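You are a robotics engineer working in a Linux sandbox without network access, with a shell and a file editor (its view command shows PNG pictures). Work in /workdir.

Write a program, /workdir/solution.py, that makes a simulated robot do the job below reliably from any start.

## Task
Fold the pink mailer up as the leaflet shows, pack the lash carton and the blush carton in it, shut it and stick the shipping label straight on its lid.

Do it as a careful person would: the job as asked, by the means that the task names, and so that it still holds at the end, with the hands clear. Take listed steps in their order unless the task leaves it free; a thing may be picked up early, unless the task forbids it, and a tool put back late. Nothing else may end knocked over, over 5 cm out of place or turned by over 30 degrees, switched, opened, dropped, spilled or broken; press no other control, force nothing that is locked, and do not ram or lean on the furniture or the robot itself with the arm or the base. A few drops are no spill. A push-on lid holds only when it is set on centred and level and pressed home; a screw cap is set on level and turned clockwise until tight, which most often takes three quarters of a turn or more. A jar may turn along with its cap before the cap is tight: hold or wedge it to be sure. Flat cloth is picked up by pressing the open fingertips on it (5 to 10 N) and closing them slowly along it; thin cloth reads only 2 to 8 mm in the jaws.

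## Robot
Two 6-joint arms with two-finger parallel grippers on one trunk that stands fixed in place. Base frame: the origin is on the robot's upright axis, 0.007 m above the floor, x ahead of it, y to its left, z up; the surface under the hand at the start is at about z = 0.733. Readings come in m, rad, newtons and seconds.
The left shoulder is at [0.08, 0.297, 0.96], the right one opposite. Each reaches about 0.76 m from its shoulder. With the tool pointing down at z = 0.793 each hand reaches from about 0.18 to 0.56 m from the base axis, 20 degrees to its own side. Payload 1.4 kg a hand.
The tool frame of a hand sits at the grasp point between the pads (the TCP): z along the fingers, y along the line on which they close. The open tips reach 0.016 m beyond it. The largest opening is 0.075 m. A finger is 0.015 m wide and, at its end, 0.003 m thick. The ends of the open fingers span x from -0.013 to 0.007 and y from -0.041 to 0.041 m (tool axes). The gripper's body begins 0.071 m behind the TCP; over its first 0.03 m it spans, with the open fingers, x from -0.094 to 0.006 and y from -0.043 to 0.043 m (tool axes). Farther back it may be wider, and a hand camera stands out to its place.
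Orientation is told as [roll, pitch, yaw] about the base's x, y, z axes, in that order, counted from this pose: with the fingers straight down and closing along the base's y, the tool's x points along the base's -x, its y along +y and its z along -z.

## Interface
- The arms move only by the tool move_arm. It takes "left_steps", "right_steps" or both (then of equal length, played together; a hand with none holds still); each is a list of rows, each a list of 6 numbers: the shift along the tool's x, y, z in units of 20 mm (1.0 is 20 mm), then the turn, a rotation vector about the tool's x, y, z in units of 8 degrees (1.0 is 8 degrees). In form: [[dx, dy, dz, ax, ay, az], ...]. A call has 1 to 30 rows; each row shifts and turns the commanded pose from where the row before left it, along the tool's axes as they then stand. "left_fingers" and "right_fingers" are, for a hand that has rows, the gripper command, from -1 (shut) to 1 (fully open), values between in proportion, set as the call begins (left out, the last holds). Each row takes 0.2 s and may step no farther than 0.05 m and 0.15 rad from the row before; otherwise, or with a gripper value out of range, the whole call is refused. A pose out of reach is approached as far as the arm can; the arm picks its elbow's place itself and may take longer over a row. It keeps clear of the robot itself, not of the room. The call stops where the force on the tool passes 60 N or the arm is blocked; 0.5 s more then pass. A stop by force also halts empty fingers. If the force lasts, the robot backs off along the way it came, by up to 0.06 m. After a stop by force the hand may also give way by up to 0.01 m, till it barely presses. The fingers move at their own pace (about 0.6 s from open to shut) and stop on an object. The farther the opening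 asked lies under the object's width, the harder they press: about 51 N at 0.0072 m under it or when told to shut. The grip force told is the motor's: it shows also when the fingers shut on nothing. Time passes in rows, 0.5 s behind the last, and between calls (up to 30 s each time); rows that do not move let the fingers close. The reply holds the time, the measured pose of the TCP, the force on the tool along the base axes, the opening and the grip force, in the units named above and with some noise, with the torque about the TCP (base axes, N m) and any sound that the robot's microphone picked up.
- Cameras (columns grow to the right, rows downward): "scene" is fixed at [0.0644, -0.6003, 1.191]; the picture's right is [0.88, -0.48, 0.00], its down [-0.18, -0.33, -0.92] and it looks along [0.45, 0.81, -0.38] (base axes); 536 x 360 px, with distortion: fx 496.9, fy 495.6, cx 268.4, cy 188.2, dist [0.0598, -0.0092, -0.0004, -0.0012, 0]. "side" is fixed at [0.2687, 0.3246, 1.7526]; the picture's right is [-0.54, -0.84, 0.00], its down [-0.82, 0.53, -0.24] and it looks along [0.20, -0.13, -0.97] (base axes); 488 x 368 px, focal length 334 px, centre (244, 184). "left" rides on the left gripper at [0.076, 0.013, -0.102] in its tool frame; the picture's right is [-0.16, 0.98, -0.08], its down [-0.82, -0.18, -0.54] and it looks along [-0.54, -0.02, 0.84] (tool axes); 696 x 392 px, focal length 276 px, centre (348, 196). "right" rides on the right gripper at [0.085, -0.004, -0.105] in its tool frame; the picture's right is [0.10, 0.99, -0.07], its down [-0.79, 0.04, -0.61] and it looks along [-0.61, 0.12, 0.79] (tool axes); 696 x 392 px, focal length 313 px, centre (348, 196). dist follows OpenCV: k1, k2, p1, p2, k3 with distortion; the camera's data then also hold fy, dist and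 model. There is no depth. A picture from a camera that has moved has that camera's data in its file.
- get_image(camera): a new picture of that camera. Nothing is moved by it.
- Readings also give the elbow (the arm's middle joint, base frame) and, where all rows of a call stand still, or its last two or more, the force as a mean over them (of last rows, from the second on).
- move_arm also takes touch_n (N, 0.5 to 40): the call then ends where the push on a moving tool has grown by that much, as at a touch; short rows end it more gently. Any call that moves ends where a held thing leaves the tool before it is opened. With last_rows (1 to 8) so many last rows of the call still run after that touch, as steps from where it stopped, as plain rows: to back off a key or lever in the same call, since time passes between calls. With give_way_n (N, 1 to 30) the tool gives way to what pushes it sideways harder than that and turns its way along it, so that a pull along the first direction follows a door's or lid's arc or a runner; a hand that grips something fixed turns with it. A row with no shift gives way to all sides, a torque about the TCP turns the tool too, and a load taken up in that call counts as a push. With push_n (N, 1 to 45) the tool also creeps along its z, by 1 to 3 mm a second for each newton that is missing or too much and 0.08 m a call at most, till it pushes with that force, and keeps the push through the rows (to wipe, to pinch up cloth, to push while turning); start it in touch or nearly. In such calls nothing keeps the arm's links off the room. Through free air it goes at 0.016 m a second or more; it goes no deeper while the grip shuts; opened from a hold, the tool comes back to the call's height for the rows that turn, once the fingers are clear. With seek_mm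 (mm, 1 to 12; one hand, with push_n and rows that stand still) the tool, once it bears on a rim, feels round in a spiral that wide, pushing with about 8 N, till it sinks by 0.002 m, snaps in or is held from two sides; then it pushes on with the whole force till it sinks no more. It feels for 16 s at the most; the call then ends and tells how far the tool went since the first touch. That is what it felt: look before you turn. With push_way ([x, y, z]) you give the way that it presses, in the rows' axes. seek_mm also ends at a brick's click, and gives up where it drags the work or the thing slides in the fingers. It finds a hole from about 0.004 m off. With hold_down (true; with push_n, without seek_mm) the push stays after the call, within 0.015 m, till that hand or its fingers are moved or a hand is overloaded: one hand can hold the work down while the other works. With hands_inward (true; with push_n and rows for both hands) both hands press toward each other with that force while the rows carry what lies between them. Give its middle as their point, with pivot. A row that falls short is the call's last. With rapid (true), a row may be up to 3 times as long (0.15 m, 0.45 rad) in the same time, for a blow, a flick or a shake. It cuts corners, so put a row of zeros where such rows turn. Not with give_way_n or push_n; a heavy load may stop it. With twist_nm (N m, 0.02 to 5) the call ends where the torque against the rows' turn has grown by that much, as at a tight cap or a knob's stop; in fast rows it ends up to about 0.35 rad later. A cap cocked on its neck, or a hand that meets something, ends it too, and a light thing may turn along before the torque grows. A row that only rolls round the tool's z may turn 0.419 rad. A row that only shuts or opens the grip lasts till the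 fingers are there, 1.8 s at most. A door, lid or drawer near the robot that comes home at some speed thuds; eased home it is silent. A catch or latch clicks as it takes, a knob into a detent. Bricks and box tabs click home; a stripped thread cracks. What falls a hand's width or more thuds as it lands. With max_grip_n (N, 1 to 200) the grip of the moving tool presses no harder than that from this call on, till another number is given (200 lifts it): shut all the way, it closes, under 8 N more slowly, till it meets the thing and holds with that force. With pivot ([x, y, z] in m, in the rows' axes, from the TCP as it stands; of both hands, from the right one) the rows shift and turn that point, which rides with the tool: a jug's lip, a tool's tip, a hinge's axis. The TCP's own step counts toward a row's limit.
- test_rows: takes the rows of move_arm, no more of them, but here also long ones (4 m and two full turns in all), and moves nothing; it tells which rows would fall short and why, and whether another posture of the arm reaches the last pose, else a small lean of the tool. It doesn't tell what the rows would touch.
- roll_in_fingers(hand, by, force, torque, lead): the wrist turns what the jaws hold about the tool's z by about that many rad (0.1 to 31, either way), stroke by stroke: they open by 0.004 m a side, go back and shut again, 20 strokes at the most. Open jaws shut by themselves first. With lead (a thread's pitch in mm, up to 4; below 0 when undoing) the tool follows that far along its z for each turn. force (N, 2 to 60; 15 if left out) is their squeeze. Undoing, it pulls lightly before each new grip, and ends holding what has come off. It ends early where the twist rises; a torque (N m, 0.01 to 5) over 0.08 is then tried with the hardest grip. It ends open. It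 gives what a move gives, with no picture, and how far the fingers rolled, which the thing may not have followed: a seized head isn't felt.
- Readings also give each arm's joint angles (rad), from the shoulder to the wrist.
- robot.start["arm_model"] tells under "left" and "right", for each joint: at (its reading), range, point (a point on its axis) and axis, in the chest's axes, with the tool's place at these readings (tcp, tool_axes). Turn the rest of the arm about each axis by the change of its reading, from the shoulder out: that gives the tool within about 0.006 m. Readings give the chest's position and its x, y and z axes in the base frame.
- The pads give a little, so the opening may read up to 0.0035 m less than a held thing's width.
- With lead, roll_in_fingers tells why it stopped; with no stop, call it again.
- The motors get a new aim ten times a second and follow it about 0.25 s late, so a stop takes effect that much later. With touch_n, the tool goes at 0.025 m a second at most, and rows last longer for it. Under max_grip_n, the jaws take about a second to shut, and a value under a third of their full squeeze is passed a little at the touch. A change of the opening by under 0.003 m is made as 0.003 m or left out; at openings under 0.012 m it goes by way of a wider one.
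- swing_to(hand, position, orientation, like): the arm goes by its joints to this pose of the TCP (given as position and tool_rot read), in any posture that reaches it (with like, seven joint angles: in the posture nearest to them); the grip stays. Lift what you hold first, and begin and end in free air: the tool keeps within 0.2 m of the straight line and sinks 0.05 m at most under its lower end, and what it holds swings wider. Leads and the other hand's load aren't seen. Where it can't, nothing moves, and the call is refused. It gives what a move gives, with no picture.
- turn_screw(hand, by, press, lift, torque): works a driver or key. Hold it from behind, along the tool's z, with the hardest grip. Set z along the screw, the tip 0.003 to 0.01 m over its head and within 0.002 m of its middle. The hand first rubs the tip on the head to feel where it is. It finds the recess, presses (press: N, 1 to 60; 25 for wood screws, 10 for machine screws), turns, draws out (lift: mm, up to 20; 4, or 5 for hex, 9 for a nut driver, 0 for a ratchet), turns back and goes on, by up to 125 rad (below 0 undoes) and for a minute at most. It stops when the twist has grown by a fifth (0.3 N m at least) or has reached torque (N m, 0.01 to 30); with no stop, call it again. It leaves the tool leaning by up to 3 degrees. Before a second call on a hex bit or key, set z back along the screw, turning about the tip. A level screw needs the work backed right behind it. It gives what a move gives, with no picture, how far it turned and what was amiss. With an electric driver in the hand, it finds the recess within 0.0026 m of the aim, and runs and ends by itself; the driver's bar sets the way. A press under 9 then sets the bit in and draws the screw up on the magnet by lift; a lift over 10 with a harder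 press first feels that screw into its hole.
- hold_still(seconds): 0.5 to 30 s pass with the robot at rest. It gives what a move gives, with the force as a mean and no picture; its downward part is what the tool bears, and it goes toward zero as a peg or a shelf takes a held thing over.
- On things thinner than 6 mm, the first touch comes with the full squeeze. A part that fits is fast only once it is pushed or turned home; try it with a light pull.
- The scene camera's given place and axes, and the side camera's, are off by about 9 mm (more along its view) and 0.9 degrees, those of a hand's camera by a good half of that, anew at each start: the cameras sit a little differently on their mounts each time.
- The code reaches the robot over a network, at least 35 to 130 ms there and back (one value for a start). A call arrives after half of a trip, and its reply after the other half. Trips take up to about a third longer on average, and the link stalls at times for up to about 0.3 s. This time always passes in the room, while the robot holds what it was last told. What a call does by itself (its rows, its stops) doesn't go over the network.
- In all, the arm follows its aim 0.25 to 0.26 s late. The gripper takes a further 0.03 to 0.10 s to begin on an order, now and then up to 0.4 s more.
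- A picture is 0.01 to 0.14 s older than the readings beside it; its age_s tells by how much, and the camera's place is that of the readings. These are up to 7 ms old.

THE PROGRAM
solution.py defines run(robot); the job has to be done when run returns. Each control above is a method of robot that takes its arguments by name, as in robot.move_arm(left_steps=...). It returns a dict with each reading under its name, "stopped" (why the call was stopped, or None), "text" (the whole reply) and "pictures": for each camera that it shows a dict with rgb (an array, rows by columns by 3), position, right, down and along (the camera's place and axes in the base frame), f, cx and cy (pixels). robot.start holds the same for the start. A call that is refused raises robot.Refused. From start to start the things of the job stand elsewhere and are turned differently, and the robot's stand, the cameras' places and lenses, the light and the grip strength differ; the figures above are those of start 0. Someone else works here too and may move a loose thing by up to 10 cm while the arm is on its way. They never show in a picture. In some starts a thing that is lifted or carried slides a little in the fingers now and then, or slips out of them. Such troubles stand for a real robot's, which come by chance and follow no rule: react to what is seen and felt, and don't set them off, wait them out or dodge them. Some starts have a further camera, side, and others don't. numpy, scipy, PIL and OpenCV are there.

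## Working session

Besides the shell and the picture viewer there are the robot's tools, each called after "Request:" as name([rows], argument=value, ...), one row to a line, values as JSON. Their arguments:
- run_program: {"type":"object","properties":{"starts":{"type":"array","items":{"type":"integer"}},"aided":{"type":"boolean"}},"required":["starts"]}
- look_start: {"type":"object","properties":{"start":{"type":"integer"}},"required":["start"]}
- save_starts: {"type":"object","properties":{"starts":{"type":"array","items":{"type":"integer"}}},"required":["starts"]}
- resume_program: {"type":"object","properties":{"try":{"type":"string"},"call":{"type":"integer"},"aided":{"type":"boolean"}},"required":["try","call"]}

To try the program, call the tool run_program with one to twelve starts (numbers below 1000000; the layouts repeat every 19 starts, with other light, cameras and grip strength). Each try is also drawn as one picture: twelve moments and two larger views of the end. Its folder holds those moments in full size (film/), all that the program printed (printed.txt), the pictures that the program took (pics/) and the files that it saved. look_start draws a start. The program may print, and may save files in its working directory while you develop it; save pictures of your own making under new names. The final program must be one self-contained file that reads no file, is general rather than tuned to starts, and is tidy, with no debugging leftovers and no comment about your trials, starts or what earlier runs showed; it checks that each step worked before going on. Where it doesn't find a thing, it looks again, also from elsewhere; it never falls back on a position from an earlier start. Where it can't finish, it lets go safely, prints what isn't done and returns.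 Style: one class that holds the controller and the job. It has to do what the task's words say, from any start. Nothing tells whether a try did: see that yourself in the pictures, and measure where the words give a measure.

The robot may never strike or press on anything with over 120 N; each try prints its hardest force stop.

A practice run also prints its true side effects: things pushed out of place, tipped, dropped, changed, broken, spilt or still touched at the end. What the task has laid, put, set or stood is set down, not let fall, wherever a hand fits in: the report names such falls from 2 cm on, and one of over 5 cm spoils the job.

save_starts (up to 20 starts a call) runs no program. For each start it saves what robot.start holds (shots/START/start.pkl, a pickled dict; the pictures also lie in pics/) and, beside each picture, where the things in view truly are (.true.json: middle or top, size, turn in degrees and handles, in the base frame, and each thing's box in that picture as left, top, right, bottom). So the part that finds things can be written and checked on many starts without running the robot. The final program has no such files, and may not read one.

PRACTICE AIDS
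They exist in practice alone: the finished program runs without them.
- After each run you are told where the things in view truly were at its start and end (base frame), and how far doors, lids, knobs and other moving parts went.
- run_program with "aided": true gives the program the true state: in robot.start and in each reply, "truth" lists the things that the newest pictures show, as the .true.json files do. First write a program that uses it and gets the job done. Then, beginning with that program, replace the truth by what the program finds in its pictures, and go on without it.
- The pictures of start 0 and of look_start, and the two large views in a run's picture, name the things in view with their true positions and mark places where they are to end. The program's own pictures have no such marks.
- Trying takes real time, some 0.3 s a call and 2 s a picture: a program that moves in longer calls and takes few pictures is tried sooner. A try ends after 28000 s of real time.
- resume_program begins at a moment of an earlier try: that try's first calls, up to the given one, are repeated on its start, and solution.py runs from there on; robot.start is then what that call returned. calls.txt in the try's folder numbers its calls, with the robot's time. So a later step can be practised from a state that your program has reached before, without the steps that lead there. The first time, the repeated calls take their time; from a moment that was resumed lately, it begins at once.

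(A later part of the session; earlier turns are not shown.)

```bash
cd /workdir && python3 - <<'E'
from ed import sub
sub('f_lid','''            if self.place_of("right")[2] < 92:
''','''            if carry(invert(self.panel("lid", lid=73)), self.place_of("right"))[2] > -10:
''')
sub('f_lid','press * (76 - lid) / 30','press * (80 - lid) / 36')
sub('f_lid','''        flat = partial(self.horn, pitch=52, width=40)
        self.move(fingers={"left": 40}, speed=60, left=[flat(-44, 55)], right=[point(72, 0, 6)]); status(self, "turn", *SIDE)
        self.move(speed=60, left=[flat(-58, 67), flat(-85, 95)], right=[point(74, 0, 8, -2)]); status(self, "out", *SIDE)
''','''        horn = partial(self.horn, width=46)
        self.move(fingers={"left": 46}, speed=60, left=[horn(-55, 64, 44)], right=[point(71, 0, 6, 1)]); status(self, "turn", *SIDE)
        self.move(speed=60, left=[horn(-61, 68, 56), horn(-88, 92, 56)], right=[point(73, 0, 7, 0.5)]); status(self, "out", *SIDE)
''')
E
./b.sh 99; cat sw3case.py; python3 sw3.py cur hk=2 N=1 v=3 | cut -c1-200 | tail; python3 t110.py runs/139_start1042 | cut -c1-150 | head -30
```

```text
import numpy as np
def case(i):
    r=np.random.default_rng(1000+i); muf=r.uniform(.6,1.15); U=lambda a,b:round(r.uniform(a,b),2)
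    c=dict(n=9,nokeep=1,fails=1,seed=i,noise=.8,err=2.5,muf=round(muf,2),mu=round(max(muf,r.uniform(.9,1.6)),2),muc=U(.4,.8),mut=U(.25,.9),crease=U(.6,1.25))
    if i<100:
        if i%4==3: c.update(muf=U(.35,.6),mu=U(.6,.9),mut=U(.2,.5),muc=U(.3,.5))
        return c
    c.update(crease=U(.5,1.),off=U(2,8),sag=U(0,6))
    if i%3==0: c.update(muf=U(.5,1.),mu=U(1.7,2.6),mut=U(.15,.35),muc=U(.25,.5))
    if i%3==1: c.update(muf=U(.29,.42),mu=U(.6,1.6),mut=U(.25,.9),muc=U(.25,.5))
    if i%3==2: c.update(muf=U(.4,1.),mu=U(1.2,2.2),mut=U(.2,.9),muc=U(.25,.7))
    return c
[1 509.9] above l[ 2 16 8] F[-0 -1 1] w60.0 r[ 0 -1 -2] F[-1 5 1] w0.0 box[-1 14 0] -0 bw=90 fw=90 lbe=89 lfe=89 liw=90 llw=93 low=89 lwt=90 l=50 rbe=89 rfe=89 riw=90 rlw=96 row=89 rwt=90 tf=104 | R.t
[4 512.6] in18 l[ 2 14 7] F[-0 -1 1] w60.0 r[-3 -8 -9] F[-1 4 6] w0.0 box[-1 13 0] -0 bw=90 fw=89 lbe=89 lfe=89 liw=90 llw=93 low=89 lwt=90 l=80 rbe=89 rfe=89 riw=90 rlw=95 row=89 rwt=90 tf=106 | L.pa
[5 513.9] turn l[ 1 1 -4] F[ 2 4 -1] w46.0 r[ -4 -18 0] F[-1 3 7] w0.0 box[-3 -2 0] -0 bw=89 fw=88 lbe=89 lfe=89 liw=90 llw=93 low=89 lwt=90 l=80 rbe=89 rfe=89 riw=90 rlw=95 row=89 rwt=90 tf=109 | L.p
[6 515.6] out l[ 2 2 -1] F[ 2 2 -2] w46.0 r[ 2 -18 -16] F[-1 -0 4] w0.0 box[ 2 -4 0] 0 bw=90 fw=89 lbe=89 lfe=89 liw=90 llw=93 low=89 lwt=90 l=93 rbe=89 rfe=89 riw=90 rlw=95 row=89 rwt=89 tf=87 | L.pa
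[8 520.6] shut l[0 2 1] F[ 0 -2 -0] w46.0 r[-1 -1 -2] F[-0 -1 -1] w0.0 box[ 2 -3 0] 1 bw=90 fw=90 lbe=89 lfe=89 liw=90 llw=93 low=89 lwt=90 l=92 rbe=89 rfe=89 riw=90 rlw=95 row=89 rwt=90 tf=87 | R.tip
 PEAK118
0 OK  lift1 0.89 1.32 0.59 0.38 0.94 above 50,104 in18 80,106 turn 80,109 out 93,87 shut 92,87 
                             ok 1/1 lift>5:0 >15:0 mean 0.8 | shift 4 max 4 yaw 1.1 max 1 ghost 2 max 2 bent 0 peak 118 max 118
```

```bash
cd /workdir && grep -h " in1[0-9]* \| hooked \| above " runs/139*/out.txt runs/138*/out.txt | grep "tf=" | python3 -c "
import sys,re,numpy as np
for l in sys.stdin:
    m=re.search(r'\] in1(\d+) l\[(.*?)\].* r\[(.*?)\].*box\[(.*?)\] (-?\d+).* l=(\d+).*tf=(\d+)',l)
    if not m: continue
    p=int(m[1]); L,R,B=[np.array(x.split(),float) for x in m.group(2,3,4)]; a=np.radians(p+56)
    y,z=56.5-62*np.sin(a)+R[1],64+62*np.cos(a)+R[2]; s,c=np.sin(np.radians(73)),np.cos(np.radians(73))
    print(p,'L',L,'R',R,'B',B[:2],m[5],'z %.0f h %.1f hl %.1f'%(z,(z-64)*s-(56.5-y)*c,(z-64)*s-(56.5-y+L[1])*c),'lid',m[6],'tf',m[7])
"
```

```text
14 L [ 1.  0. -2.] R [1. 0. 4.] B [1. 3.] -3 z 89 h 7.1 hl 7.1 lid 75 tf 110
16 L [-1. -5. -3.] R [5. 7. 6.] B [ 4. -1.] -1 z 89 h 8.9 hl 10.3 lid 78 tf 107
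16 L [-1. -4. -5.] R [-2.  5.  3.] B [ 5. -0.] -4 z 86 h 5.4 hl 6.6 lid 81 tf 107
16 L [-1. -4. -4.] R [ 2.  2. -4.] B [5. 2.] -5 z 79 h -2.2 hl -1.0 lid 88 tf 102
8 L [-4. -4. -4.] R [ -1. -11.  -2.] B [ 7. -3.] -10 z 89 h 4.6 hl 5.7 lid 72 tf 115
10 L [ 1. -2. -4.] R [  4. -14.  -2.] B [3. 3.] -10 z 87 h 1.6 hl 2.1 lid 74 tf 114
16 L [-1. -2. -4.] R [3. 8. 1.] B [-1.  2.] -3 z 84 h 4.4 hl 5.0 lid 83 tf 106
10 L [-5. -7. -6.] R [  0. -12.  -1.] B [ 4. -7.] -11 z 88 h 3.1 hl 5.1 lid 73 tf 114
12 L [ 2. -3.  1.] R [ 2. 21.  1.] B [-2. -1.] -1 z 88 h 12.5 hl 13.4 lid 66 tf 114
12 L [ 2.  2. -1.] R [ 4. 23.  2.] B [-1.  0.] -1 z 89 h 14.0 hl 13.5 lid 65 tf 114
14 L [ 0. -2. -4.] R [1. 3. 4.] B [0. 1.] -2 z 89 h 7.9 hl 8.5 lid 74 tf 110
10 L [-2. -4. -2.] R [ 0. -2.  1.] B [7. 0.] -8 z 90 h 7.9 hl 9.1 lid 71 tf 114
10 L [ 0. -2. -4.] R [ 3. -2.  1.] B [1. 1.] -4 z 90 h 7.9 hl 8.5 lid 70 tf 113
7 L [-3. -3. -6.] R [ 5. -4. -8.] B [7. 3.] -8 z 84 h 1.9 hl 2.8 lid 89 tf 102
7 L [-1. -4. -6.] R [ 4.  3. -7.] B [4. 3.] -5 z 85 h 4.9 hl 6.1 lid 89 tf 101
7 L [-2. -3. -3.] R [ 4. -9. -6.] B [11. -0.] -12 z 86 h 2.4 hl 3.3 lid 85 tf 108
7 L [-3. -5. -5.] R [  5. -10.  -9.] B [7. 1.] -11 z 83 h -0.8 hl 0.7 lid 85 tf 107
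7 L [-1. -5. -4.] R [  9.  -7. -13.] B [7. 3.] -9 z 79 h -3.7 hl -2.3 lid 91 tf 102
7 L [-2. -4. -5.] R [2. 6. 2.] B [ 0. -1.] -4 z 94 h 14.4 hl 15.6 lid 80 tf 108
```

```bash
cd /workdir && python3 sw3.py cur hk=2 N=32 v=1 | cut -c1-170; python3 sw3.py cur hk=2 N=32 i0=100 v=1 | cut -c1-170; python3 - <<'E'
s=open('dev/tklib.py').read()
s=s[:s.index('    MailerJob.horn=lambda')]+'    j.hook_tuck()\n'
s=s.replace('''def rehook(j,X):
    j.move(speed=60,left=[j.horn(-43,45,20,(0,3,0)),j.horn(-50,75,4,(0,2,0)),j.horn(-100,100,0),j.horn(-130,130,0)],right=[j.behind(push=3),j.behind(push=2),j.behind(),j.behind(y=84),j.behind(-130,80,120)])''','''def rehook(j,X=20):
    horn=lambda y,z,pitch,push=(0,0,0): j.near("left", (X, y, z), slant(pitch, 90) + [0.6, 0, 0], (-1, 0, 0), push, (0, -30, 0))
    j.move(speed=60,left=[horn(-43,45,20,(0,3,0)),horn(-50,75,4,(0,2,0)),horn(-100,100,0),horn(-130,130,0)],right=[j.behind(-12,push=3),j.behind(-12,push=2),j.behind(-12),j.behind(-12,y=84),j.behind(-130,80,120)])''')
s+='''def experiment(j,tag):
    global status
    rehook(j)
    old=status
    status=lambda j,tag,*a:wv(j,str(tag))
    j.robot.get_image(camera='scene'); wv(j,'hooked')
    j.tuck_in()
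    j.locate(SIDE, {"lid": 88, "tuck": 90}); j.press_lid(); j.locate(SIDE,{'lid':90}); wv(j,'end')
'''
open('dev/e31.py','w').write(s)
E
K=1 ./build.sh dev/e31.py
```

```text
5 OK  lift9 0.65 1.55 0.51 0.67 1.14 above 44,96 in110 83,103 turn 84,100 out 91,88 shut 92,87 
6 BAD lift1 0.79 1.32 0.52 0.4 1.12 above 46,67 in110 79,7 turn 86,45 out 87,45 shut 65,45 
8 OK  lift13 0.69 1.47 0.49 0.89 1.24 above 44,94 in116 88,93 turn 89,89 out 92,88 shut 92,87 
9 BAD lift0 0.63 1.13 0.42 0.43 1.14 above 40,76 in18 85,67 turn 86,61 out 86,60 shut 63,55 
10 OK  lift9 0.65 1.28 0.77 0.89 1.15 above 44,98 in18 81,103 turn 80,101 out 86,93 shut 92,87 
23 BAD lift3 0.42 0.63 0.44 0.28 1.14 above 43,58 in18 86,48 turn 86,48 out 86,48 shut 62,48 
27 BAD lift0 0.6 0.71 0.31 0.23 1.19 above 46,91 in124 49,92 turn 49,83 out 51,51 shut 35,49 
28 BAD lift4 1.05 1.17 0.67 0.37 1.14 above 49,98 in124 59,97 turn 60,94 out 77,24 shut 59,47 
30 BAD lift3 0.73 0.92 0.73 0.62 1.24 above 46,71 in110 82,42 turn 86,45 out 86,45 shut 66,45 
                             ok 26/32 lift>5:4 >15:0 mean 2.6 | shift 11 max 40 yaw 4.1 max 39 ghost 5 max 24 bent 0 peak 116 max 123
115 BAD lift5 0.3 1.27 0.37 0.86 0.97 above 35,57 in118 35,51 turn 37,51 out 37,51 shut 32,51 
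125 OK  lift13 0.66 1.24 0.56 0.85 0.57 above 50,104 in16 81,105 turn 87,105 out 92,87 shut 92,87 
                             ok 31/32 lift>5:6 >15:0 mean 2.2 | shift 9 max 49 yaw 1.8 max 19 ghost 2 max 16 bent 0 peak 117 max 124
```

Request:
resume_program(try="139_start1044", call=519, aided=true)

```text
start 1044: the program ran to its end; ended at 794 s after 47 calls; force stops 0; side effects: none; picture: runs/142_start1044/film.png
truly, at the start (base frame, m): pink mailer middle [0.401, -0.124, 0.732], turned -99.0 degrees; lash carton middle [0.479, 0.153, 0.739], turned 37.0 degrees; pink mailer inside top [0.405, -0.125, 0.733], turned -99.0 degrees; blush carton middle [0.557, 0.27, 0.74], turned -18.0 degrees; shipping label middle [0.446, -0.536, 0.805], turned -91.0 degrees; pink mailer right front ear middle [0.296, -0.229, 0.732], turned to -0.0 degrees (shut 90.0, open 0.0); pink mailer right outer wall middle [0.38, -0.252, 0.732], turned to -0.0 degrees (shut 90.0, open 0.0); pink mailer right wall top middle [0.375, -0.287, 0.732], turned to 0.0 degrees (shut 90.0, open 0.0); pink mailer front wall middle [0.314, -0.11, 0.732], turned to 0.0 degrees (shut 90.0, open 0.0); pink mailer right inner wall middle [0.369, -0.321, 0.732], turned to 0.0 degrees (shut 90.0, open 0.0); pink mailer right back ear middle [0.467, -0.256, 0.732], turned to 0.0 degrees (shut 90.0, open 0.0); pink mailer back wall middle [0.488, -0.138, 0.732], turned to -0.0 degrees (shut 90.0, open 0.0); pink mailer left front ear middle [0.334, 0.008, 0.732], turned to -0.0 degrees (shut 90.0, open 0.0); pink mailer right lid wing middle [0.556, -0.26, 0.732], turned to 0.0 degrees (shut 90.0, open 0.0); pink mailer left outer wall middle [0.421, 0.004, 0.732],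 turned to -0.0 degrees (shut 90.0, open 0.0); pink mailer lid middle [0.573, -0.151, 0.732], turned to -0.0 degrees (shut 90.0, open 0.0)
truly, at the end (base frame, m): shipping label middle [0.446, -0.536, 0.805], turned -91.0 degrees; pink mailer right wall top middle [0.429, -0.071, 0.795], turned to 88.5 degrees (shut 90.0, open 0.0); pink mailer left wall top middle [0.433, 0.119, 0.795], turned to 86.0 degrees (shut 90.0, open 0.0); pink mailer right outer wall middle [0.429, -0.075, 0.763], turned to 89.6 degrees (shut 90.0, open 0.0); pink mailer right lid wing middle [0.43, -0.063, 0.769], turned to 89.1 degrees (shut 90.0, open 0.0); pink mailer right inner wall middle [0.429, -0.067, 0.764], turned to 90.8 degrees (shut 90.0, open 0.0); pink mailer left outer wall middle [0.433, 0.123, 0.763], turned to 89.6 degrees (shut 90.0, open 0.0); pink mailer left lid wing middle [0.434, 0.111, 0.769], turned to 89.1 degrees (shut 90.0, open 0.0); pink mailer left inner wall middle [0.433, 0.115, 0.764], turned to 93.4 degrees (shut 90.0, open 0.0); pink mailer lid middle [0.432, 0.024, 0.792], turned to 91.3 degrees (shut 90.0, open 0.0); pink mailer tuck flap middle [0.377, 0.025, 0.762], turned to 88.2 degrees (shut 90.0, open 0.0); pink mailer front wall middle [0.374, 0.025, 0.763], turned to 89.3 degrees (shut 90.0, open 0.0); pink mailer back wall middle [0.487, 0.023, 0.763], turned to 91.1 degrees (shut 90.0, open 0.0); label feeder middle [0.487, -0.537, 0.768], turned -91.0 degrees; mailer leaflet middle [0.834, -0.198, 0.863], turned -103.0 degrees
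truly, parts that move: pink mailer right front ear turns from 90 (shut) to 0 (open) degrees: -0 at the start, -0 to -0 on the way, -0 at the end; pink mailer right outer wall turns from 90 (shut) to 0 (open) degrees: -0 at the start, -0 to 89.6 on the way, 89.6 at the end; pink mailer right wall top turns from 90 (shut) to 0 (open) degrees: 0 at the start, 0 to 88.6 on the way, 88.5 at the end; pink mailer front wall turns from 90 (shut) to 0 (open) degrees: 0 at the start, 0 to 90 on the way, 89.3 at the end; pink mailer right inner wall turns from 90 (shut) to 0 (open) degrees: 0 at the start, 0 to 90.8 on the way, 90.8 at the end; pink mailer right back ear turns from 90 (shut) to 0 (open) degrees: 0 at the start, 0 to 0 on the way, 0 at the end; pink mailer back wall turns from 90 (shut) to 0 (open) degrees: -0 at the start, -0 to 91.1 on the way, 91.1 at the end; pink mailer left front ear turns from 90 (shut) to 0 (open) degrees: -0 at the start, -0 to -0 on the way, -0 at the end
```

```bash
cd /workdir && cut -c1-150 runs/142*/out.txt | sed 's/lbe=.*//' | tail -22; python3 sw2.py v=3 N=7 | sed -E 's/(lbe|lfe|liw|llw|low|lwt|rbe|rfe|riw|rlw|row|rwt|bw)=[-0-9]+ //g' | tail -22 | cut -c1-260
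```

```text
resumed /workdir/runs/139_start1044/state_519_mid.pkl
[525 741.5] seen 6% box[ 3 -1 0] -1 bw=90 fw=90 liw=93 llw=89 low=90 lwt=86 l=40 riw=91 rlw=88 row=90 rwt=89 tf=66
[529 748.9] behind l[1 1 0] F[3 5 1] w60.5 r[0 1 0] F[-0 -5 1] w46.4 box[ 3 -1 0] 0 bw=90 fw=90 liw=93 llw=89 lwt=86 l=40 riw=91 rlw=88 row=90 rwt=89 
[530 749.9] bend 78.06022820217576 1.2 l[-1 0 -1] F[-2 -5 0] w60.3 r[-2 1 3] F[ 0 -1 0] w46.4 box[3 4 0] 1 bw=90 fw=90 liw=93 llw=89 lwt=86 l=38 riw=9
[531 750.6] bend 78 2.0 l[-3 6 -3] F[1 1 1] w60.3 r[-2 1 4] F[ 1 5 -0] w46.6 box[2 4 0] 0 bw=90 fw=90 liw=93 llw=89 lwt=86 l=37 riw=91 rlw=87 row=90 r
[532 751.8] bend 98 2.0 l[-3 4 4] F[ 0 -1 3] w60.2 r[-1 1 3] F[-0 4 1] w46.6 box[2 4 0] 0 bw=90 fw=90 liw=93 llw=89 lwt=86 l=36 riw=91 rlw=87 row=90 r
[535 752.8] bend 112 2.0 l[-2 5 4] F[2 1 0] w60.2 r[-1 1 3] F[-0 0 -0] w46.6 box[2 4 0] 0 bw=90 fw=90 liw=93 llw=89 lwt=86 l=38 riw=91 rlw=87 row=90 r
[536 753.8] bend 112 1.6 l[-2 5 0] F[1 1 1] w60.2 r[-1 1 3] F[ 1 -1 1] w46.4 box[2 4 0] 0 bw=90 fw=90 liw=93 llw=89 lwt=86 l=46 riw=91 rlw=88 row=90 r
[537 754.8] bend 112 1.2 l[0 5 6] F[-1 -0 2] w60.3 r[-2 2 3] F[0 3 1] w46.4 box[3 5 0] 1 bw=90 fw=90 liw=93 llw=89 lwt=86 l=51 riw=91 rlw=88 row=90 rw
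[539 756.7] hooked l[2 4 5] F[-2 -1 2] w60.5 r[1 5 3] F[-0 5 -1] w46.6 box[5 8 0] 0 bw=90 fw=90 liw=93 llw=89 lwt=86 l=56 riw=91 rlw=88 row=90 rwt=88 
hooked horn[44 7 43] low[45 -49 19] p24 l=56 tf=112 fw=90 foot[5 7 0] yaw0 lag[2 4 5] r[1 5 3]
above horn[44 7 43] low[46 -49 20] p23 l=56 tf=111 fw=89 foot[5 9 0] yaw-1 lag[2 5 5] r[0 -1 1]
in114 horn[43 9 36] low[47 -48 17] p21 l=74 tf=110 fw=86 foot[2 2 0] yaw-5 lag[-3 -5 -2] r[5 2 6]
turn horn[42 12 46] low[43 -24 18] p38 l=77 tf=119 fw=87 foot[-1 -11 0] yaw-4 lag[-8 -7 -15] r[0 -11 2]
out horn[45 -15 91] low[47 -42 54] p55 l=84 tf=95 fw=89 foot[6 -10 0] yaw-4 lag[1 1 0] r[7 -10 -5]
shut horn[-227 65 144] low[-188 42 153] p9 l=91 tf=88 fw=89 foot[2 -7 0] yaw-3 lag[-2 0 0] r[1 0 0]
seen 5% t+9 horn[-208 53 149] low[-208 53 149] p8 l=91 tf=88 fw=89 foot[2 -2 0] yaw-0 lag[-2 0 1] r[0 1 -5]
held horn[-207 53 149] low[-207 53 149] p8 l=91 tf=88 fw=89 foot[2 -2 0] yaw-0 lag[-2 0 1] r[-1 3 6]
off horn[-206 57 148] low[-206 57 148] p7 l=91 tf=88 fw=89 foot[1 -1 0] yaw-0 lag[-2 0 1] r[-1 -1 -4]
seen 5% horn[-204 53 146] low[-204 53 146] p6 l=91 tf=88 fw=89 foot[1 0 0] yaw-0 lag[-2 1 -1] r[-2 0 -6]
end horn[-204 53 146] low[-204 53 146] p6 l=91 tf=88 fw=89 foot[1 0 0] yaw-0 lag[-2 1 -1] r[-2 0 -6]
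0 BAD lift0 muf=0.89 mu=1.32 muc=0.59 mut=0.38 crease=0.94 
1 BAD lift0 muf=0.94 mu=0.94 muc=0.48 mut=0.81 crease=0.65 
2 BAD lift0 muf=0.81 mu=1.15 muc=0.7 mut=0.5 crease=0.82 
3 BAD lift0 muf=0.53 mu=0.7 muc=0.49 mut=0.38 crease=1.09 
4 BAD lift0 muf=0.6 mu=0.99 muc=0.46 mut=0.5 crease=1.0 
5 BAD lift0 muf=0.65 mu=1.55 muc=0.51 mut=0.67 crease=1.14 
6 BAD lift0 muf=0.79 mu=1.32 muc=0.52 mut=0.4 crease=1.12 
['v=3', 'N=7'] ok 0 / 7 lift>5: 0 >15: 0 mean 0.0 xy nan nan yaw sd nan ghost 0/workdir/sw2.py:24: RuntimeWarning: Mean of empty slice.
  print(sys.argv[1:],'ok',sum(x[0] for x in out),'/',N,'lift>5:',(L>5).sum(),'>15:',(L>15).sum(),'mean',L.mean().round(1),'xy',P.mean(0).round(),P.std(0).round(),'yaw sd',Y.std().round(1),'ghost',sum(x[4] for x in out))
numpy/_core/_methods.py:144: RuntimeWarning: invalid value encountered in scalar divide
  ret = ret.dtype.type(ret / rcount)
numpy/_core/_methods.py:222: RuntimeWarning: Degrees of freedom <= 0 for slice
  ret = _var(a, axis=axis, dtype=dtype, out=out, ddof=ddof,
numpy/_core/_methods.py:180: RuntimeWarning: invalid value encountered in divide
  arrmean = um.true_divide(arrmean, div, out=arrmean,
numpy/_core/_methods.py:214: RuntimeWarning: invalid value encountered in scalar divide
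  ret = ret.dtype.type(ret / rcount)
```

```bash
cd /workdir && ./b.sh 99; cat b.sh; cat sw2.py | head -24; python3 sw2.py v=1 N=32 2>&1| cut -c1-170; python3 sw2.py v=1 N=32 i0=100 2>&1| cut -c1-170
```

```text
#!/bin/bash
# b.sh K : dev build that runs K steps
cd /workdir; K=$1 ./build.sh dev/e30.py
"""sw2.py [N=24] [v=1] k=v ... : random sweep of the lid stage in my model (first attempt only)"""
import sys,io,re,contextlib,numpy as np,multiprocessing as mp
import rep
S=rep.S
from sw3case import case
def case0(i):
    r=np.random.default_rng(1000+i); muf=r.uniform(.6,1.15)
    return dict(n=9,nokeep=1,fails=1,seed=i,noise=.8,err=2.5,muf=round(muf,2),mu=round(max(muf,r.uniform(.9,1.6)),2),muc=round(r.uniform(.4,.8),2),mut=round(r.uniform(.25,.9),2),crease=round(r.uniform(.6,1.25),2))
def one(a):
    i,o=a; c={**case(i),**o}; b=io.StringIO()
    with contextlib.redirect_stdout(b):
        try: R,j=rep.trial('tuck',**c)
        except SystemExit: return i,c,b.getvalue(),-1,0,0
    F=R.frame('floor'); return i,c,b.getvalue(),R.lift,F[:2,3],S.yaw_of(F)/S.DEG
if __name__=='__main__':
    o={a.split('=')[0]:float(a.split('=')[1]) for a in sys.argv[1:]}; N=int(o.pop('N',24)); V=o.pop('v',0); i0=int(o.pop('i0',0)); out=[]
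    with mp.Pool(2,maxtasksperchild=4) as p:
        for i,c,t,lift,xy,yaw in p.imap(one,[(i,o) for i in range(i0,i0+N)]):
            ok='DONE' in t and 'TROUBLE' not in t
            st=' '.join(f'{m[1]} {m[2]},{m[3]}' for m in re.finditer(r'\] (hooked|in..|turn|out|shut) .* l=(-?\d+).*tf=(\d+)',t))
            out.append((ok,lift,xy,yaw,'GHOST' in t or 'GUARD' in t))
            if V>1 or V and(not ok or lift>5): print(i,'OK ' if ok else 'BAD',f'lift{lift:.0f}',*(f'{k}={c[k]}' for k in('muf','mu','muc','mut','crease')),st[:110])
    L=np.array([x[1] for x in out]); P=np.array([x[2] for x in out if x[0]]); Y=np.array([x[3] for x in out if x[0]])
    print(sys.argv[1:],'ok',sum(x[0] for x in out),'/',N,'lift>5:',(L>5).sum(),'>15:',(L>15).sum(),'mean',L.mean().round(1),'xy',P.mean(0).round(),P.std(0).round(),'yaw sd',Y.std().round(1),'ghost',sum(x[4] for x in out))
29 BAD lift1 muf=1.06 mu=1.48 muc=0.42 mut=0.37 crease=0.84 hooked 59,114 turn 76,120 out 92,87 shut 92,87
['v=1', 'N=32'] ok 31 / 32 lift>5: 0 >15: 0 mean 1.0 xy [431.  35.] [5. 3.] yaw sd 1.6 ghost 8
107 BAD lift0 muf=0.61 mu=1.68 muc=0.45 mut=0.8 crease=0.85 hooked 53,114 turn 80,121 out 92,87 shut 92,87
['v=1', 'N=32', 'i0=100'] ok 31 / 32 lift>5: 0 >15: 0 mean 0.6 xy [429.  34.] [4. 2.] yaw sd 1.4 ghost 16
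```

```bash
cd /workdir && cat > t112.py <<'E'
import sys,re,sw2
for i in map(int,sys.argv[1:]):
    t=sw2.one((i,{}))[2]
    L=[re.sub(r'(lbe|lfe|liw|llw|low|lwt|rbe|rfe|riw|rlw|row|rwt|bw)=[-0-9]+ ','',l) for l in t.splitlines()]
    print(i); print('\n'.join(l[:90]+' '+' '.join(re.findall(r'\S*(?:GHOST|GUARD)\S*',l)) for k,l in enumerate(L) if k>len(L)-8 or 'GHOST' in l or 'GUARD' in l))
E
python3 t112.py 29 107 101 102 103
```

```text
29
[28 526.5] seen 0% box[ 0 -0 0] 0 fw=90 l=92 tf=87 |  
[30 537.0] held r[ 3 -2 0] F[ 0 -0 15] w0.0 box[ 0 -0 -0] 0 fw=90 l=92 tf=87 | R.tip>lid:1 
[31 538.7] off r[ 0 0 -2] F[ 1 -1 -1] w0.0 box[ 0 -0 0] 0 fw=90 l=92 tf=87 | R.tip>lid:15 
[33 541.0] seen 0% l-5 box[0 1 0] 2 fw=90 l=92 tf=87 |  
Trouble while shutting the lid: the lid is not home. 
TROUBLE shut:2163 the lid is not home 
troubled:2340 <attempt:2210 <experiment:2373 Exception('too many') 
107
[24 517.8] in114 l[ 1 -2 -1] F[-0 -2 0] w59.9 r[-5 -3 6] F[-0 7 17] w0.0 box[-2 -2 -0] -1  GHOST:10
[30 527.9] seen 0% box[-1 1 0] -2 fw=90 l=92 tf=87 |  
[32 538.6] held r[ 2 -2 2] F[ 0 -0 15] w0.0 box[-1 1 -0] -2 fw=90 l=92 tf=87 | R.tip>lid:1 
[33 540.3] off r[ 0 0 -2] F[ 1 -1 -1] w0.0 box[-1 1 0] -2 fw=90 l=92 tf=87 | R.tip>lid:16 
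[35 542.6] seen 0% l-5 box[-2 -2 0] 0 fw=90 l=92 tf=88 |  
Trouble while shutting the lid: the lid is not home. 
TROUBLE shut:2163 the lid is not home 
troubled:2340 <attempt:2210 <experiment:2373 Exception('too many') 
101
[25 518.5] in116 l[ 1 -1 -2] F[ 0 -1 -1] w59.9 r[-2 -4 10] F[ 1 7 21] w0.0 box[-1 1 -0] -1 GHOST:11
[27 521.3] out l[ 1 2 -1] F[-0 1 -2] w46.0 r[ -1 -26 -15] F[-2 0 5] w0.0 box[ -6 -25 0] -2 
[29 526.3] shut l[0 2 1] F[ 0 -2 -0] w46.0 r[-1 -7 -6] F[-0 -1 -1] w0.0 box[ -6 -24 0] -2  
[31 528.6] seen 0% box[-1 -2 0] -1 fw=90 l=92 tf=87 |  
[33 539.3] held r[ 2 -2 1] F[ 0 -0 15] w0.0 box[-1 -2 -0] -1 fw=90 l=92 tf=87 | R.tip>lid: 
[34 541.0] off r[ 0 0 -2] F[ 1 -1 -1] w0.0 box[-1 -2 0] -1 fw=90 l=92 tf=87 | R.tip>lid:15 
[36 543.3] seen 0% box[ 1 -1 0] 2 fw=90 l=92 tf=87 |  
DONE shut 
102
[21 517.1] out l[ 2 2 -1] F[ 1 2 -2] w46.0 r[ 4 -15 -13] F[-1 -0 4] w0.0 box[ -3 -19 0] -2 
[23 522.1] shut l[0 2 1] F[ 0 -2 -0] w46.0 r[-1 0 0] F[ 0 -1 -1] w0.0 box[ -4 -17 0] -2 fw 
[25 524.4] seen 0% l-5 t+5 box[-1 0 0] -1 fw=90 l=92 tf=87 |  
[27 534.9] held r[ 2 -1 3] F[ 0 -0 15] w0.0 box[-1 0 -0] -1 fw=90 l=92 tf=87 | R.tip>lid:1 
[28 536.6] off r[ 0 0 -2] F[ 1 -1 -1] w0.0 box[-1 0 0] -1 fw=90 l=92 tf=87 | R.tip>lid:15 
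[30 538.9] seen 0% box[-3 2 0] 0 fw=90 l=92 tf=87 |  
DONE shut 
103
[20 516.4] out l[ 2 2 -1] F[ 2 2 -2] w46.0 r[ 6 -13 -19] F[-1 0 3] w0.0 box[ -3 -10 0] -1  
[22 521.4] shut l[0 2 1] F[ 0 -2 -0] w46.0 r[ 0 0 -2] F[ 0 -1 -1] w0.0 box[ -3 -10 0] -1 f 
[24 523.7] seen 0% l-5 box[2 1 0] 1 fw=90 l=92 tf=87 |  
[26 534.2] held r[ 5 -4 -4] F[-0 -0 14] w0.0 box[ 2 1 -0] 1 fw=90 l=92 tf=87 | R.tip>lid:1 
[27 535.9] off r[ 0 0 -2] F[ 1 -1 -1] w0.0 box[2 1 0] 1 fw=90 l=92 tf=87 | R.tip>lid:14 
[29 538.2] seen 0% box[2 2 0] 1 fw=90 l=92 tf=87 |  
DONE shut 
```

```bash
cd /workdir && grep -n "GHOST\|GUARD" rep.py dev/devlib.py | cut -c1-420; python3 - <<'E'
import sw2,re
for i in (101,107,110):
    for l in sw2.one((i,{}))[2].splitlines():
        if 'GHOST' in l: print(l[:14],l.split('|')[1])
E
```

```text
rep.py:146:                if S.body_gap(S.arm_frames(h,to[h]))<0: s.touch[h+' GUARD']=99
rep.py:152:            if g<12: s.touch['GHOST']=max(s.touch.get('GHOST',0),12-g)
[25 518.5] in1  L.pad>front:13 L.fin>tuck:10 R.tip>lid:23 L.fing>tuck:6 L.tip>tuck:2 GHOST:11
[24 517.8] in1  L.pad>front:12 L.fin>tuck:10 R.tip>lid:17 L.fing>tuck:3 L.tip>tuck:5 GHOST:10
```

```bash
cd /workdir && sed -n 147,153p rep.py | cut -c1-330; grep -n "def arm_balls" -A14 src/a_head.py; grep -n "BALLS" -A6 src/a_head.py | head -24
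```

```text
            for h in hs:
                t=s.T['shipping label']; g=S.block_gap(S.arm_balls(S.arm_frames(h,s.d.qpos[s.qa[h]:][:6])),S.level_pose(*np.array(t['centre'])*1e3,t['yaw']*D)@S.pose((0,28,-37)),(61,71,38))
                if h=='right': B=S.arm_balls(S.arm_frames(h,s.d.qpos[s.qa[h]:][:6])); F=s.frame('floor'); B[:,:3]=S.carry(S.invert(S.level_pose(*F[:2,3],s.z*1e3,S.yaw_of(F))),B[:,:3]); S.LOWB+=list(B[B[:,2]-B[:,3]<90])
                if g<15: s.touch['FEED']=max(s.touch.get('FEED',0),15-g)
            g=S.ball_gap(*[S.arm_balls(S.arm_frames(h,to.get(h,s.cmd[h]))) for h in S.SIDE])
            if g<12: s.touch['GHOST']=max(s.touch.get('GHOST',0),12-g)
            s.play(.2,to)
275:def arm_balls(frames):
276-    """Balls (x, y, z, radius) that fill the hand and the forearm."""
277-    return np.concatenate([np.c_[carry(frames[index], row[:, :3]), row[:, 3]] for index, row in SHAPE])
278-
279-
280-def ball_gap(some, others):
281-    """The least gap between two sets of balls."""
282-    return (np.linalg.norm(some[:, None, :3] - others[:, :3], axis=2) - some[:, None, 3] - others[:, 3]).min()
283-
284-
285-def block_gap(balls, frame, half):
286-    """How far the nearest of the balls is from a block, given by its middle's frame and half its size."""
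287-    beyond = np.abs(carry(invert(frame), balls[:, :3])) - half
288-    return (np.linalg.norm(np.maximum(beyond, 0), axis=1) + np.minimum(beyond.max(1), 0) - balls[:, 3]).min()
289-
```

```bash
cd /workdir; grep -n "^SHAPE" -A8 src/a_head.py; cat > t113.py <<'E'
import sw3,numpy as np,io,contextlib
S=sw3.S
with contextlib.redirect_stdout(io.StringIO()): R,j=sw3.prepared(0,sw3.case(0),2)
for Y in (30,70,110):
  j.box=S.level_pose(445,Y,j.box[2,3],-88*S.DEG)
  for hx,fx in((20,42),(48,42),(48,54),(48,62)):
    o=[]
    for lid in (66,70,72,74,76,80):
        press=lid-56
        p=j.near("right", S.carry(j.panel("lid", lid=lid), (-fx, 181, 0)), S.slant(45, -10), (-1, 0, 0), (0, -press*(80-lid)/36, -press))
        l=S.horn(j,-47,40,24,x=hx)
        C={'left':j.command('left',*l),'right':j.command('right',*p)}
        o.append(round(S.ball_gap(*[S.arm_balls(S.arm_frames(h,S.arm_joints(h,C[h])[0])) for h in C])))
    print(Y,hx,fx,o,(S.invert(j.box)@C['right']@S.pose(S.TIP))[:3,3].round())
E
python3 t113.py
```

```text
41:SHAPE = [(frame, np.linspace(first, last, count)) for frame, first, last, count in (
42-    (6, (0, 0, 10, 6), (-8, 0, -50, 16), 5), (6, (-12, 0, -4, 6), (-79, 0, -55, 10), 5),
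43-    (6, (-85, -35, -67, 11), (-85, 35, -67, 11), 4), (6, (-5, -35, -67, 11), (-5, 35, -67, 11), 4),
44-    (6, (-45, -33, -67, 13), (-45, 33, -67, 13), 3), (6, (-44, 0, -100, 30), (-44, 0, -166, 33), 4),
45-    (6, (92, 0, -115, 20), (92, 0, -115, 20), 1), (6, (65, 0, -112, 8), (0, 0, -108, 8), 4),
46-    (3, (20, 0, -74, 34), (64, 0, -74, 36), 3), (3, (0, -20, 0, 33), (0, 20, 0, 33), 2),
47-    (2, (0, 0, 40, 45), (205, 0, 60, 35), 6))]
48-
49-# Poses of the left hand for calibrating on the blank: x, y, height over the table, roll, pitch, yaw.
30 20 42 [23, 18, 18, 21, 27, 37] [109. -58. -24.]
30 48 42 [16, 13, 8, 7, 10, 26] [109. -58. -24.]
30 48 54 [17, 17, 13, 12, 16, 30] [119. -56. -21.]
30 48 62 [20, 20, 18, 17, 20, 34] [125. -55. -20.]
70 20 42 [24, 17, 19, 25, 33, 37] [117. -63. -32.]
70 48 42 [15, 9, 6, 8, 15, 24] [117. -63. -32.]
70 48 54 [17, 14, 12, 14, 20, 29] [126. -61. -30.]
70 48 62 [19, 18, 17, 19, 24, 33] [133. -60. -28.]
110 20 42 [23, 19, 23, 31, 32, 40] [125. -67. -42.]
110 48 42 [16, 7, 7, 13, 22, 22] [125. -67. -42.]
110 48 54 [17, 12, 12, 18, 26, 28] [134. -66. -39.]
110 48 62 [20, 17, 18, 22, 29, 33] [141. -65. -37.]
```

```bash
cd /workdir && python3 - <<'E'
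from ed import sub
sub('f_lid','(-42, 181, 0)','(-50, 181, 0)')
E
grep -n "def trace_label" -A42 src/c_see.py; grep -l "lost from sight" runs/13[4-9]*/out.txt runs/13[4-9]*/printed.txt; grep -h "on lid\|dabbed" runs/139*/out.txt | cut -c1-100
```

```text
112:    def trace_label(self, views, frame, reaches=(12, 6, 3), hidden=-12):
113-        """Fits the label's frame, within its plane, to its edges beyond y = hidden; None if they aren't there."""
114-        points, ways = along_edges(LABEL, 3)
115-        for view in views:
116-            view.update(image=np.minimum(3 * self.hues(view)[2], 1.5), usable=self.unhidden[view["name"]])
117-
118-        def moved(x):
119-            return frame @ level_pose(10 * x[0], 10 * x[1], 0, 0.2 * x[2])
120-
121-        def choose(view, x):
122-            here, ahead = (project(view, carry(moved(x), p))[0] for p in (points, points + ways))
123-            return unit(ahead - here)[:, ::-1] * [-1, 1], points[:, 1] > hidden
124-
125-        x, fitted, shown = follow_edges(views, lambda x: carry(moved(x), points * (1 + x[3] / 100)), choose, 4, reaches)
126-        return moved(x) if fitted.sum() > max(30, 0.7 * shown.sum()) else None
127-
128-    def spot_label(self, view):
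129-        """The frame of the label on its dark feeder, with y toward the feeder's back, if a hand's view shows it."""
130-        red, blue, light = self.hues(view)
131-        white = np.clip(8 * (blue - red - 0.03), 0, 1) * (light > -0.15) * (red < 0.06)
132-        image = (white - np.clip(-4 * (light + 0.1), 0, 1)) * self.unhidden[view["name"]]
133-        image, seen = self.top_view(view, np.float32(image), self.table + FEEDER_HEIGHT)
134-        x, y, yaw, contrast = match_shape((image * seen)[:150, :160], LABEL * 0.9, FEEDER_TOP, range(-168, -10, 4))
135-        frame = level_pose(x, y, self.table + FEEDER_HEIGHT, yaw)
136-        steep = unit(view["eye"][:3, 3] - frame[:3, 3])[2] > 0.5
137-        return self.trace_label([view], frame) if contrast > 1.1 and steep else None
138-
139-    def pointing(self, hand, target, distance):
140-        """A path point from which the hand's camera sees a place just beyond the open fingertips."""
141-        x, y, _ = target - SHOULDER[hand]
142-        heading = np.arctan2(y, x) / DEG
143-        rots = {lean: aimed(slant(lean, heading), -slant(90, heading)) for lean in range(-10, 61, 7)}
144-        beyond = [15 - 0.5 * distance, 0, distance]
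145-        points = {lean: spot(BASE, target - rot @ beyond, rot) for lean, rot in rots.items()}
146-        return points[max(points, key=lambda lean: self.ease(hand, points[lean]) - abs(lean - 4) / 3)]
147-
148-    def look_from(self, **points):
149-        """Takes hands, with open jaws, to path points; gives their cameras' views from there."""
150-        self.travel(75, points)
151-        return [self.look(hand) for hand in points]
152-
153-    def sight_carton(self, name, views):
154-        """Notes where the views show a carton; tells whether they do."""
runs/135_start1018/out.txt
runs/139_start1036/out.txt
runs/135_start1018/printed.txt
runs/139_start1036/printed.txt
on lid False
[602 879.0] dabbed l[-1 -3 -6] F[-0 -0 -2] w0.0 bw=91 fw=89 liw=92 low=90 lwt=87 l=91 riw=92 rlw=89 
on lid (array([ 6.6, -3.1]), np.float64(0.1594250424618364))
on lid False
[620 869.6] dabbed l[-3 -3 -7] F[-1 -2 -1] w0.0 bw=91 fw=90 liw=94 low=90 lwt=86 l=92 riw=94 row=90 
on lid (array([-1. , -6.9]), np.float64(0.9034889220098218))
on lid False
[634 892.6] dabbed l[-2 -3 -3] F[3 6 0] w0.0 bw=91 fw=89 liw=94 llw=89 lwt=86 l=91 riw=92 row=90 rwt
on lid (array([ 3.5, -2.6]), np.float64(0.3593398829035426))
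on lid False
[636 877.0] dabbed l[ 1 -2 -7] F[-0 -1 -2] w0.0 bw=91 fw=89 liw=94 llw=90 low=90 lwt=86 l=91 riw=93 
on lid (array([ 0.4, -5.4]), np.float64(1.4222323795262106))
on lid False
[576 810.6] dabbed l[-2 -1 -5] F[ 2 2 -0] w0.0 bw=91 fw=89 liw=92 low=90 lwt=87 l=92 riw=90 rlw=89 r
on lid (array([6.7, 0.5]), np.float64(0.9821056248645386))
on lid False
[558 775.5] dabbed l[ 0 -2 -4] F[ 1 2 -2] w0.0 box[-13 -14 0] 2 bw=91 fw=89 liw=91 llw=89 low=90 lwt
on lid False
on lid False
[558 814.4] dabbed l[-1 -2 -6] F[ 1 2 -2] w0.0 bw=91 fw=89 liw=94 low=90 lwt=86 l=91 riw=92 rlw=89 r
on lid (array([ 5.8, -1.3]), np.float64(-2.06852571662517))
on lid False
[583 849.5] dabbed l[ 0 -2 -4] F[-1 0 -2] w0.0 bw=91 fw=89 liw=93 llw=90 low=90 lwt=86 l=90 riw=91 r
on lid (array([2.9, 0.9]), np.float64(-0.29492727079278014))
on lid False
[648 912.3] dabbed l[-1 -3 -5] F[ 1 3 -1] w0.0 bw=91 fw=89 liw=94 lwt=85 l=91 riw=93 rlw=90 row=90 r
on lid (array([ 7.4, -0.3]), np.float64(-1.7039378620314767))
on lid False
[569 789.1] dabbed l[-1 -4 -6] F[ 1 -0 0] w0.0 bw=91 fw=89 liw=92 llw=93 low=90 lwt=87 l=91 riw=94 r
on lid (array([ 1.1, -1.8]), np.float64(-1.3646030312858435))
on lid False
[539 812.2] dabbed l[ 0 -3 -6] F[ 1 -1 -1] w0.0 box[-1 -2 0] 1 bw=91 fw=89 liw=92 low=90 lwt=87 l=91
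on lid (array([ 6.3, -2. ]), np.float64(0.36442462320044394))
```

```bash
cd /workdir && sed -E 's/(lbe|lfe|liw|llw|low|lwt|rbe|rfe|riw|rlw|row|rwt|bw|fw)=[-0-9]+ //g' runs/139_start1036/out.txt | tail -42 | cut -c1-170; grep -n "^LABEL" src/a_head.py; grep -n "def match_shape" -A22 src/a_head.py; grep -n "def top_view" -A12 src/*.py
```

```text
[491 685.9] bend 54.68697202091579 1.2 l[ 2 -4 0] F[-0 -5 1] w59.7 r[-1 0 1] F[-0 2 -1] w45.6 box[-3 2 0] -0 l=42 tf=60
[492 686.9] bend 78 2.3 l[ 2 -1 1] F[3 2 2] w59.7 r[ 0 -1 1] F[ 1 -4 0] w45.6 box[-3 1 0] -0 l=39 tf=86
[493 688.0] bend 98 2.9 l[1 1 2] F[1 2 1] w59.7 r[1 1 1] F[ 1 -5 0] w45.6 box[-3 3 0] -1 l=36 tf=102
[496 689.1] bend 112 3.1 l[1 7 0] F[ 0 -1 1] w59.7 r[1 1 1] F[ 2 0 -1] w45.6 box[-3 2 0] -1 l=37 tf=119
[497 690.1] bend 112 2.5 l[1 8 0] F[1 0 1] w59.7 r[0 0 2] F[ 0 -1 -3] w45.6 box[-3 2 0] -1 l=44 tf=119
[498 691.1] bend 112 1.9 l[4 7 4] F[ 0 -2 2] w59.7 r[-1 1 1] F[ 1 -4 0] w45.6 box[-3 3 0] -0 l=51 tf=116
[500 693.0] hooked l[ 2 2 -2] F[2 1 1] w60.0 r[0 2 1] F[ 1 -2 -0] w45.6 box[-4 4 0] -1 l=60 tf=115
[503 696.9] above l[ 3 3 -2] F[-0 1 0] w60.0 r[-1 0 2] F[-2 8 0] w0.0 box[-2 5 0] -3 l=60 tf=114
[507 701.0] in110 l[ 1 -2 -4] F[ 0 -0 0] w59.7 r[ 4 -14 -2] F[ 2 -2 8] w0.0 box[3 3 0] -10 l=74 tf=114
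[510 702.6] turn l[ -1 -2 -11] F[0 2 3] w40.3 r[ 3 -14 -1] F[-0 3 6] w0.0 box[-1 -4 0] -5 l=78 tf=126
[513 704.5] out l[ 5 2 -2] F[ 1 2 -2] w39.5 r[ 6 3 -5] F[-0 -2 4] w0.0 box[ 1 -0 0] 1 l=82 tf=96
[517 709.7] shut l[2 0 1] F[-1 -1 -1] w39.5 r[1 1 1] F[ 0 -0 -1] w0.0 box[-2 -3 0] 0 l=81 tf=98
[524 712.2] seen 4% t-5 box[-3 0 0] -0 l=81 tf=98
[526 724.9] held r[ 2 -1 3] F[ 1 -2 14] w0.0 box[-0 -3 0] -1 l=91 tf=88
[527 726.7] off r[-1 0 -5] F[-1 3 -2] w0.0 box[-3 -1 0] -1 l=88 tf=92
[532 729.2] seen 4% box[-4 1 0] -0 l=88 tf=92
== state 532 shut
    lash [28. -2. 11.] 0 0    blush [-49.  -0.  12.] 90 0    shipping [293.  49.  75.] 10 0
on lid False
[539 741.9] before 30 0 7 r[ 0 0 -1] F[-1 -0 -0] w31.5 box[-4 1 0] -0 l=88 tf=92
[541 744.2] grip r[-1 1 7] F[ 1 -2 2] w0.4 box[-4 1 0] -0 l=88 tf=92
[546 754.4] above r[-1 0 -1] F[2 0 2] w0.4 box[-4 1 0] -0 l=88 tf=92
slip [-9.1 -2. ] -0.554344353238576
    lash [28. -2. 11.] 0 0    blush [-49.  -0.  12.] 90 0    shipping [ 6.  3. 89.] 0 25
[552 759.2] down r[-1 1 5] F[ 4 -2 5] w0.4 box[-3 -0 0] -0 l=88 tf=92
[553 761.6] press l[-2 0 6] F[ 1 1 10] w0.0 r[-1 0 2] F[ 2 -0 -0] w0.4 box[-3 -1 0] 0 l=91 tf=88
[554 763.4] out r[-1 1 2] F[ 2 -0 1] w14.1 box[-3 -1 0] -0 l=91 tf=88
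[555 765.9] away r[-2 0 -1] F[-3 1 -2] w14.1 box[-3 -1 0] -0 l=91 tf=88
[558 775.5] dabbed l[ 0 -2 -4] F[ 1 2 -2] w0.0 box[-13 -14 0] 2 l=86 tf=93
    lash [38. 12. 11.] -2 0    blush [-39.  16.  12.] 88 0    shipping [-4. -1. 69.] 0 3
on lid False
TROUBLE stick_label:2171 the label does not lie straight on the lid
[574 790.6] seen 17% t-5 lw-23 box[-3 1 0] -0 l=86 tf=93
[574 790.6] seen 17% t-5 lw-23 box[-3 1 0] -0 l=86 tf=93
TROUBLE locate:1125 the mailer was lost from sight
[587 805.4] seen 17% t-5 lw-23 box[-2 2 0] -1 l=86 tf=93
[587 805.4] seen 17% t-5 lw-22 box[-2 1 0] -1 l=86 tf=93
TROUBLE locate:1125 the mailer was lost from sight
[600 819.7] seen 17% t-5 lw-22 box[-2 2 0] -0 l=86 tf=93
[600 819.7] seen 17% t-5 lw-22 box[-2 2 0] -0 l=86 tf=93
TROUBLE locate:1125 the mailer was lost from sight
FAILED label
59:LABEL = np.array([(30, -42.5, 0), (30, 42.5, 0), (-30, 42.5, 0), (-30, -42.5, 0)])
364:def match_shape(image, inner, outer, turns=range(0, 360, 4)):
365-    """Finds where a top view is high in one polygon and low in and around another: x, y, yaw and the mean contrast."""
366-    best = (-np.inf,)
367-    for yaw in np.array(turns) * DEG:
368-        inside, around = (cv2.fillPoly(np.zeros((141, 141), np.float32), [np.int32(
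369-            (np.array(corners)[:, :2] @ turn(2, yaw)[:2, :2].T / 5 + 70)[:, ::-1] * 16)], 1, shift=4)
370-            for corners in (inner, outer))
371-        around = cv2.dilate(around, np.ones((9, 9), np.uint8))
372-        kernel = inside - 0.5 * around * (1 - inside)
373-        score = cv2.filter2D(np.float32(image), -1, kernel, borderType=cv2.BORDER_CONSTANT)
374-        best = max(best, (score.max() / inside.sum(), *np.unravel_index(score.argmax(), score.shape), yaw))
375-    contrast, row, col, yaw = best
376-    return 5 * row, 5 * col - 800, yaw, contrast
377-
378-
379-def log_colour(rgb):
380-    """A smoothed picture in logs, where light and colour casts are offsets."""
381-    return np.log(cv2.GaussianBlur(rgb.astype(np.float32), (0, 0), 0.7) + 12)
382-
383-
384-def log_pink(rgb):
385-    """How pink each pixel is; neither brightness nor a colour cast changes the differences."""
386-    return log_colour(rgb) @ np.float32([1, -2, 1])
src/c_calib.py:3:    def top_view(self, view, image, height, scale=5):
src/c_calib.py-4-        """An image laid out on a level plane: rows run along base x from 0, columns along y from -800."""
src/c_calib.py-5-        x, y = np.mgrid[0:1000:scale, -800:800:scale]
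src/c_calib.py-6-        pixels, depth = project(view, np.stack([x, y, np.full(x.shape, height)], -1))
src/c_calib.py-7-        return sample(image, pixels), in_view(view, pixels, depth)
src/c_calib.py-8-
src/c_calib.py-9-    def spot_blank(self, view):
src/c_calib.py-10-        """The pose at which the flat blank's shape best fits a view, and the contrast of that fit."""
src/c_calib.py-11-        pink, seen = self.top_view(view, log_pink(view["rgb"]), self.table)
src/c_calib.py-12-        seen &= self.top_view(view, view["rgb"].max(2), self.table)[0] > 90
src/c_calib.py-13-        if not seen.any():
src/c_calib.py-14-            return np.eye(4), 0.0
src/c_calib.py-15-        pink = (np.clip(pink - np.percentile(pink[seen], 30), 0, 0.4) - 0.17) * seen
```

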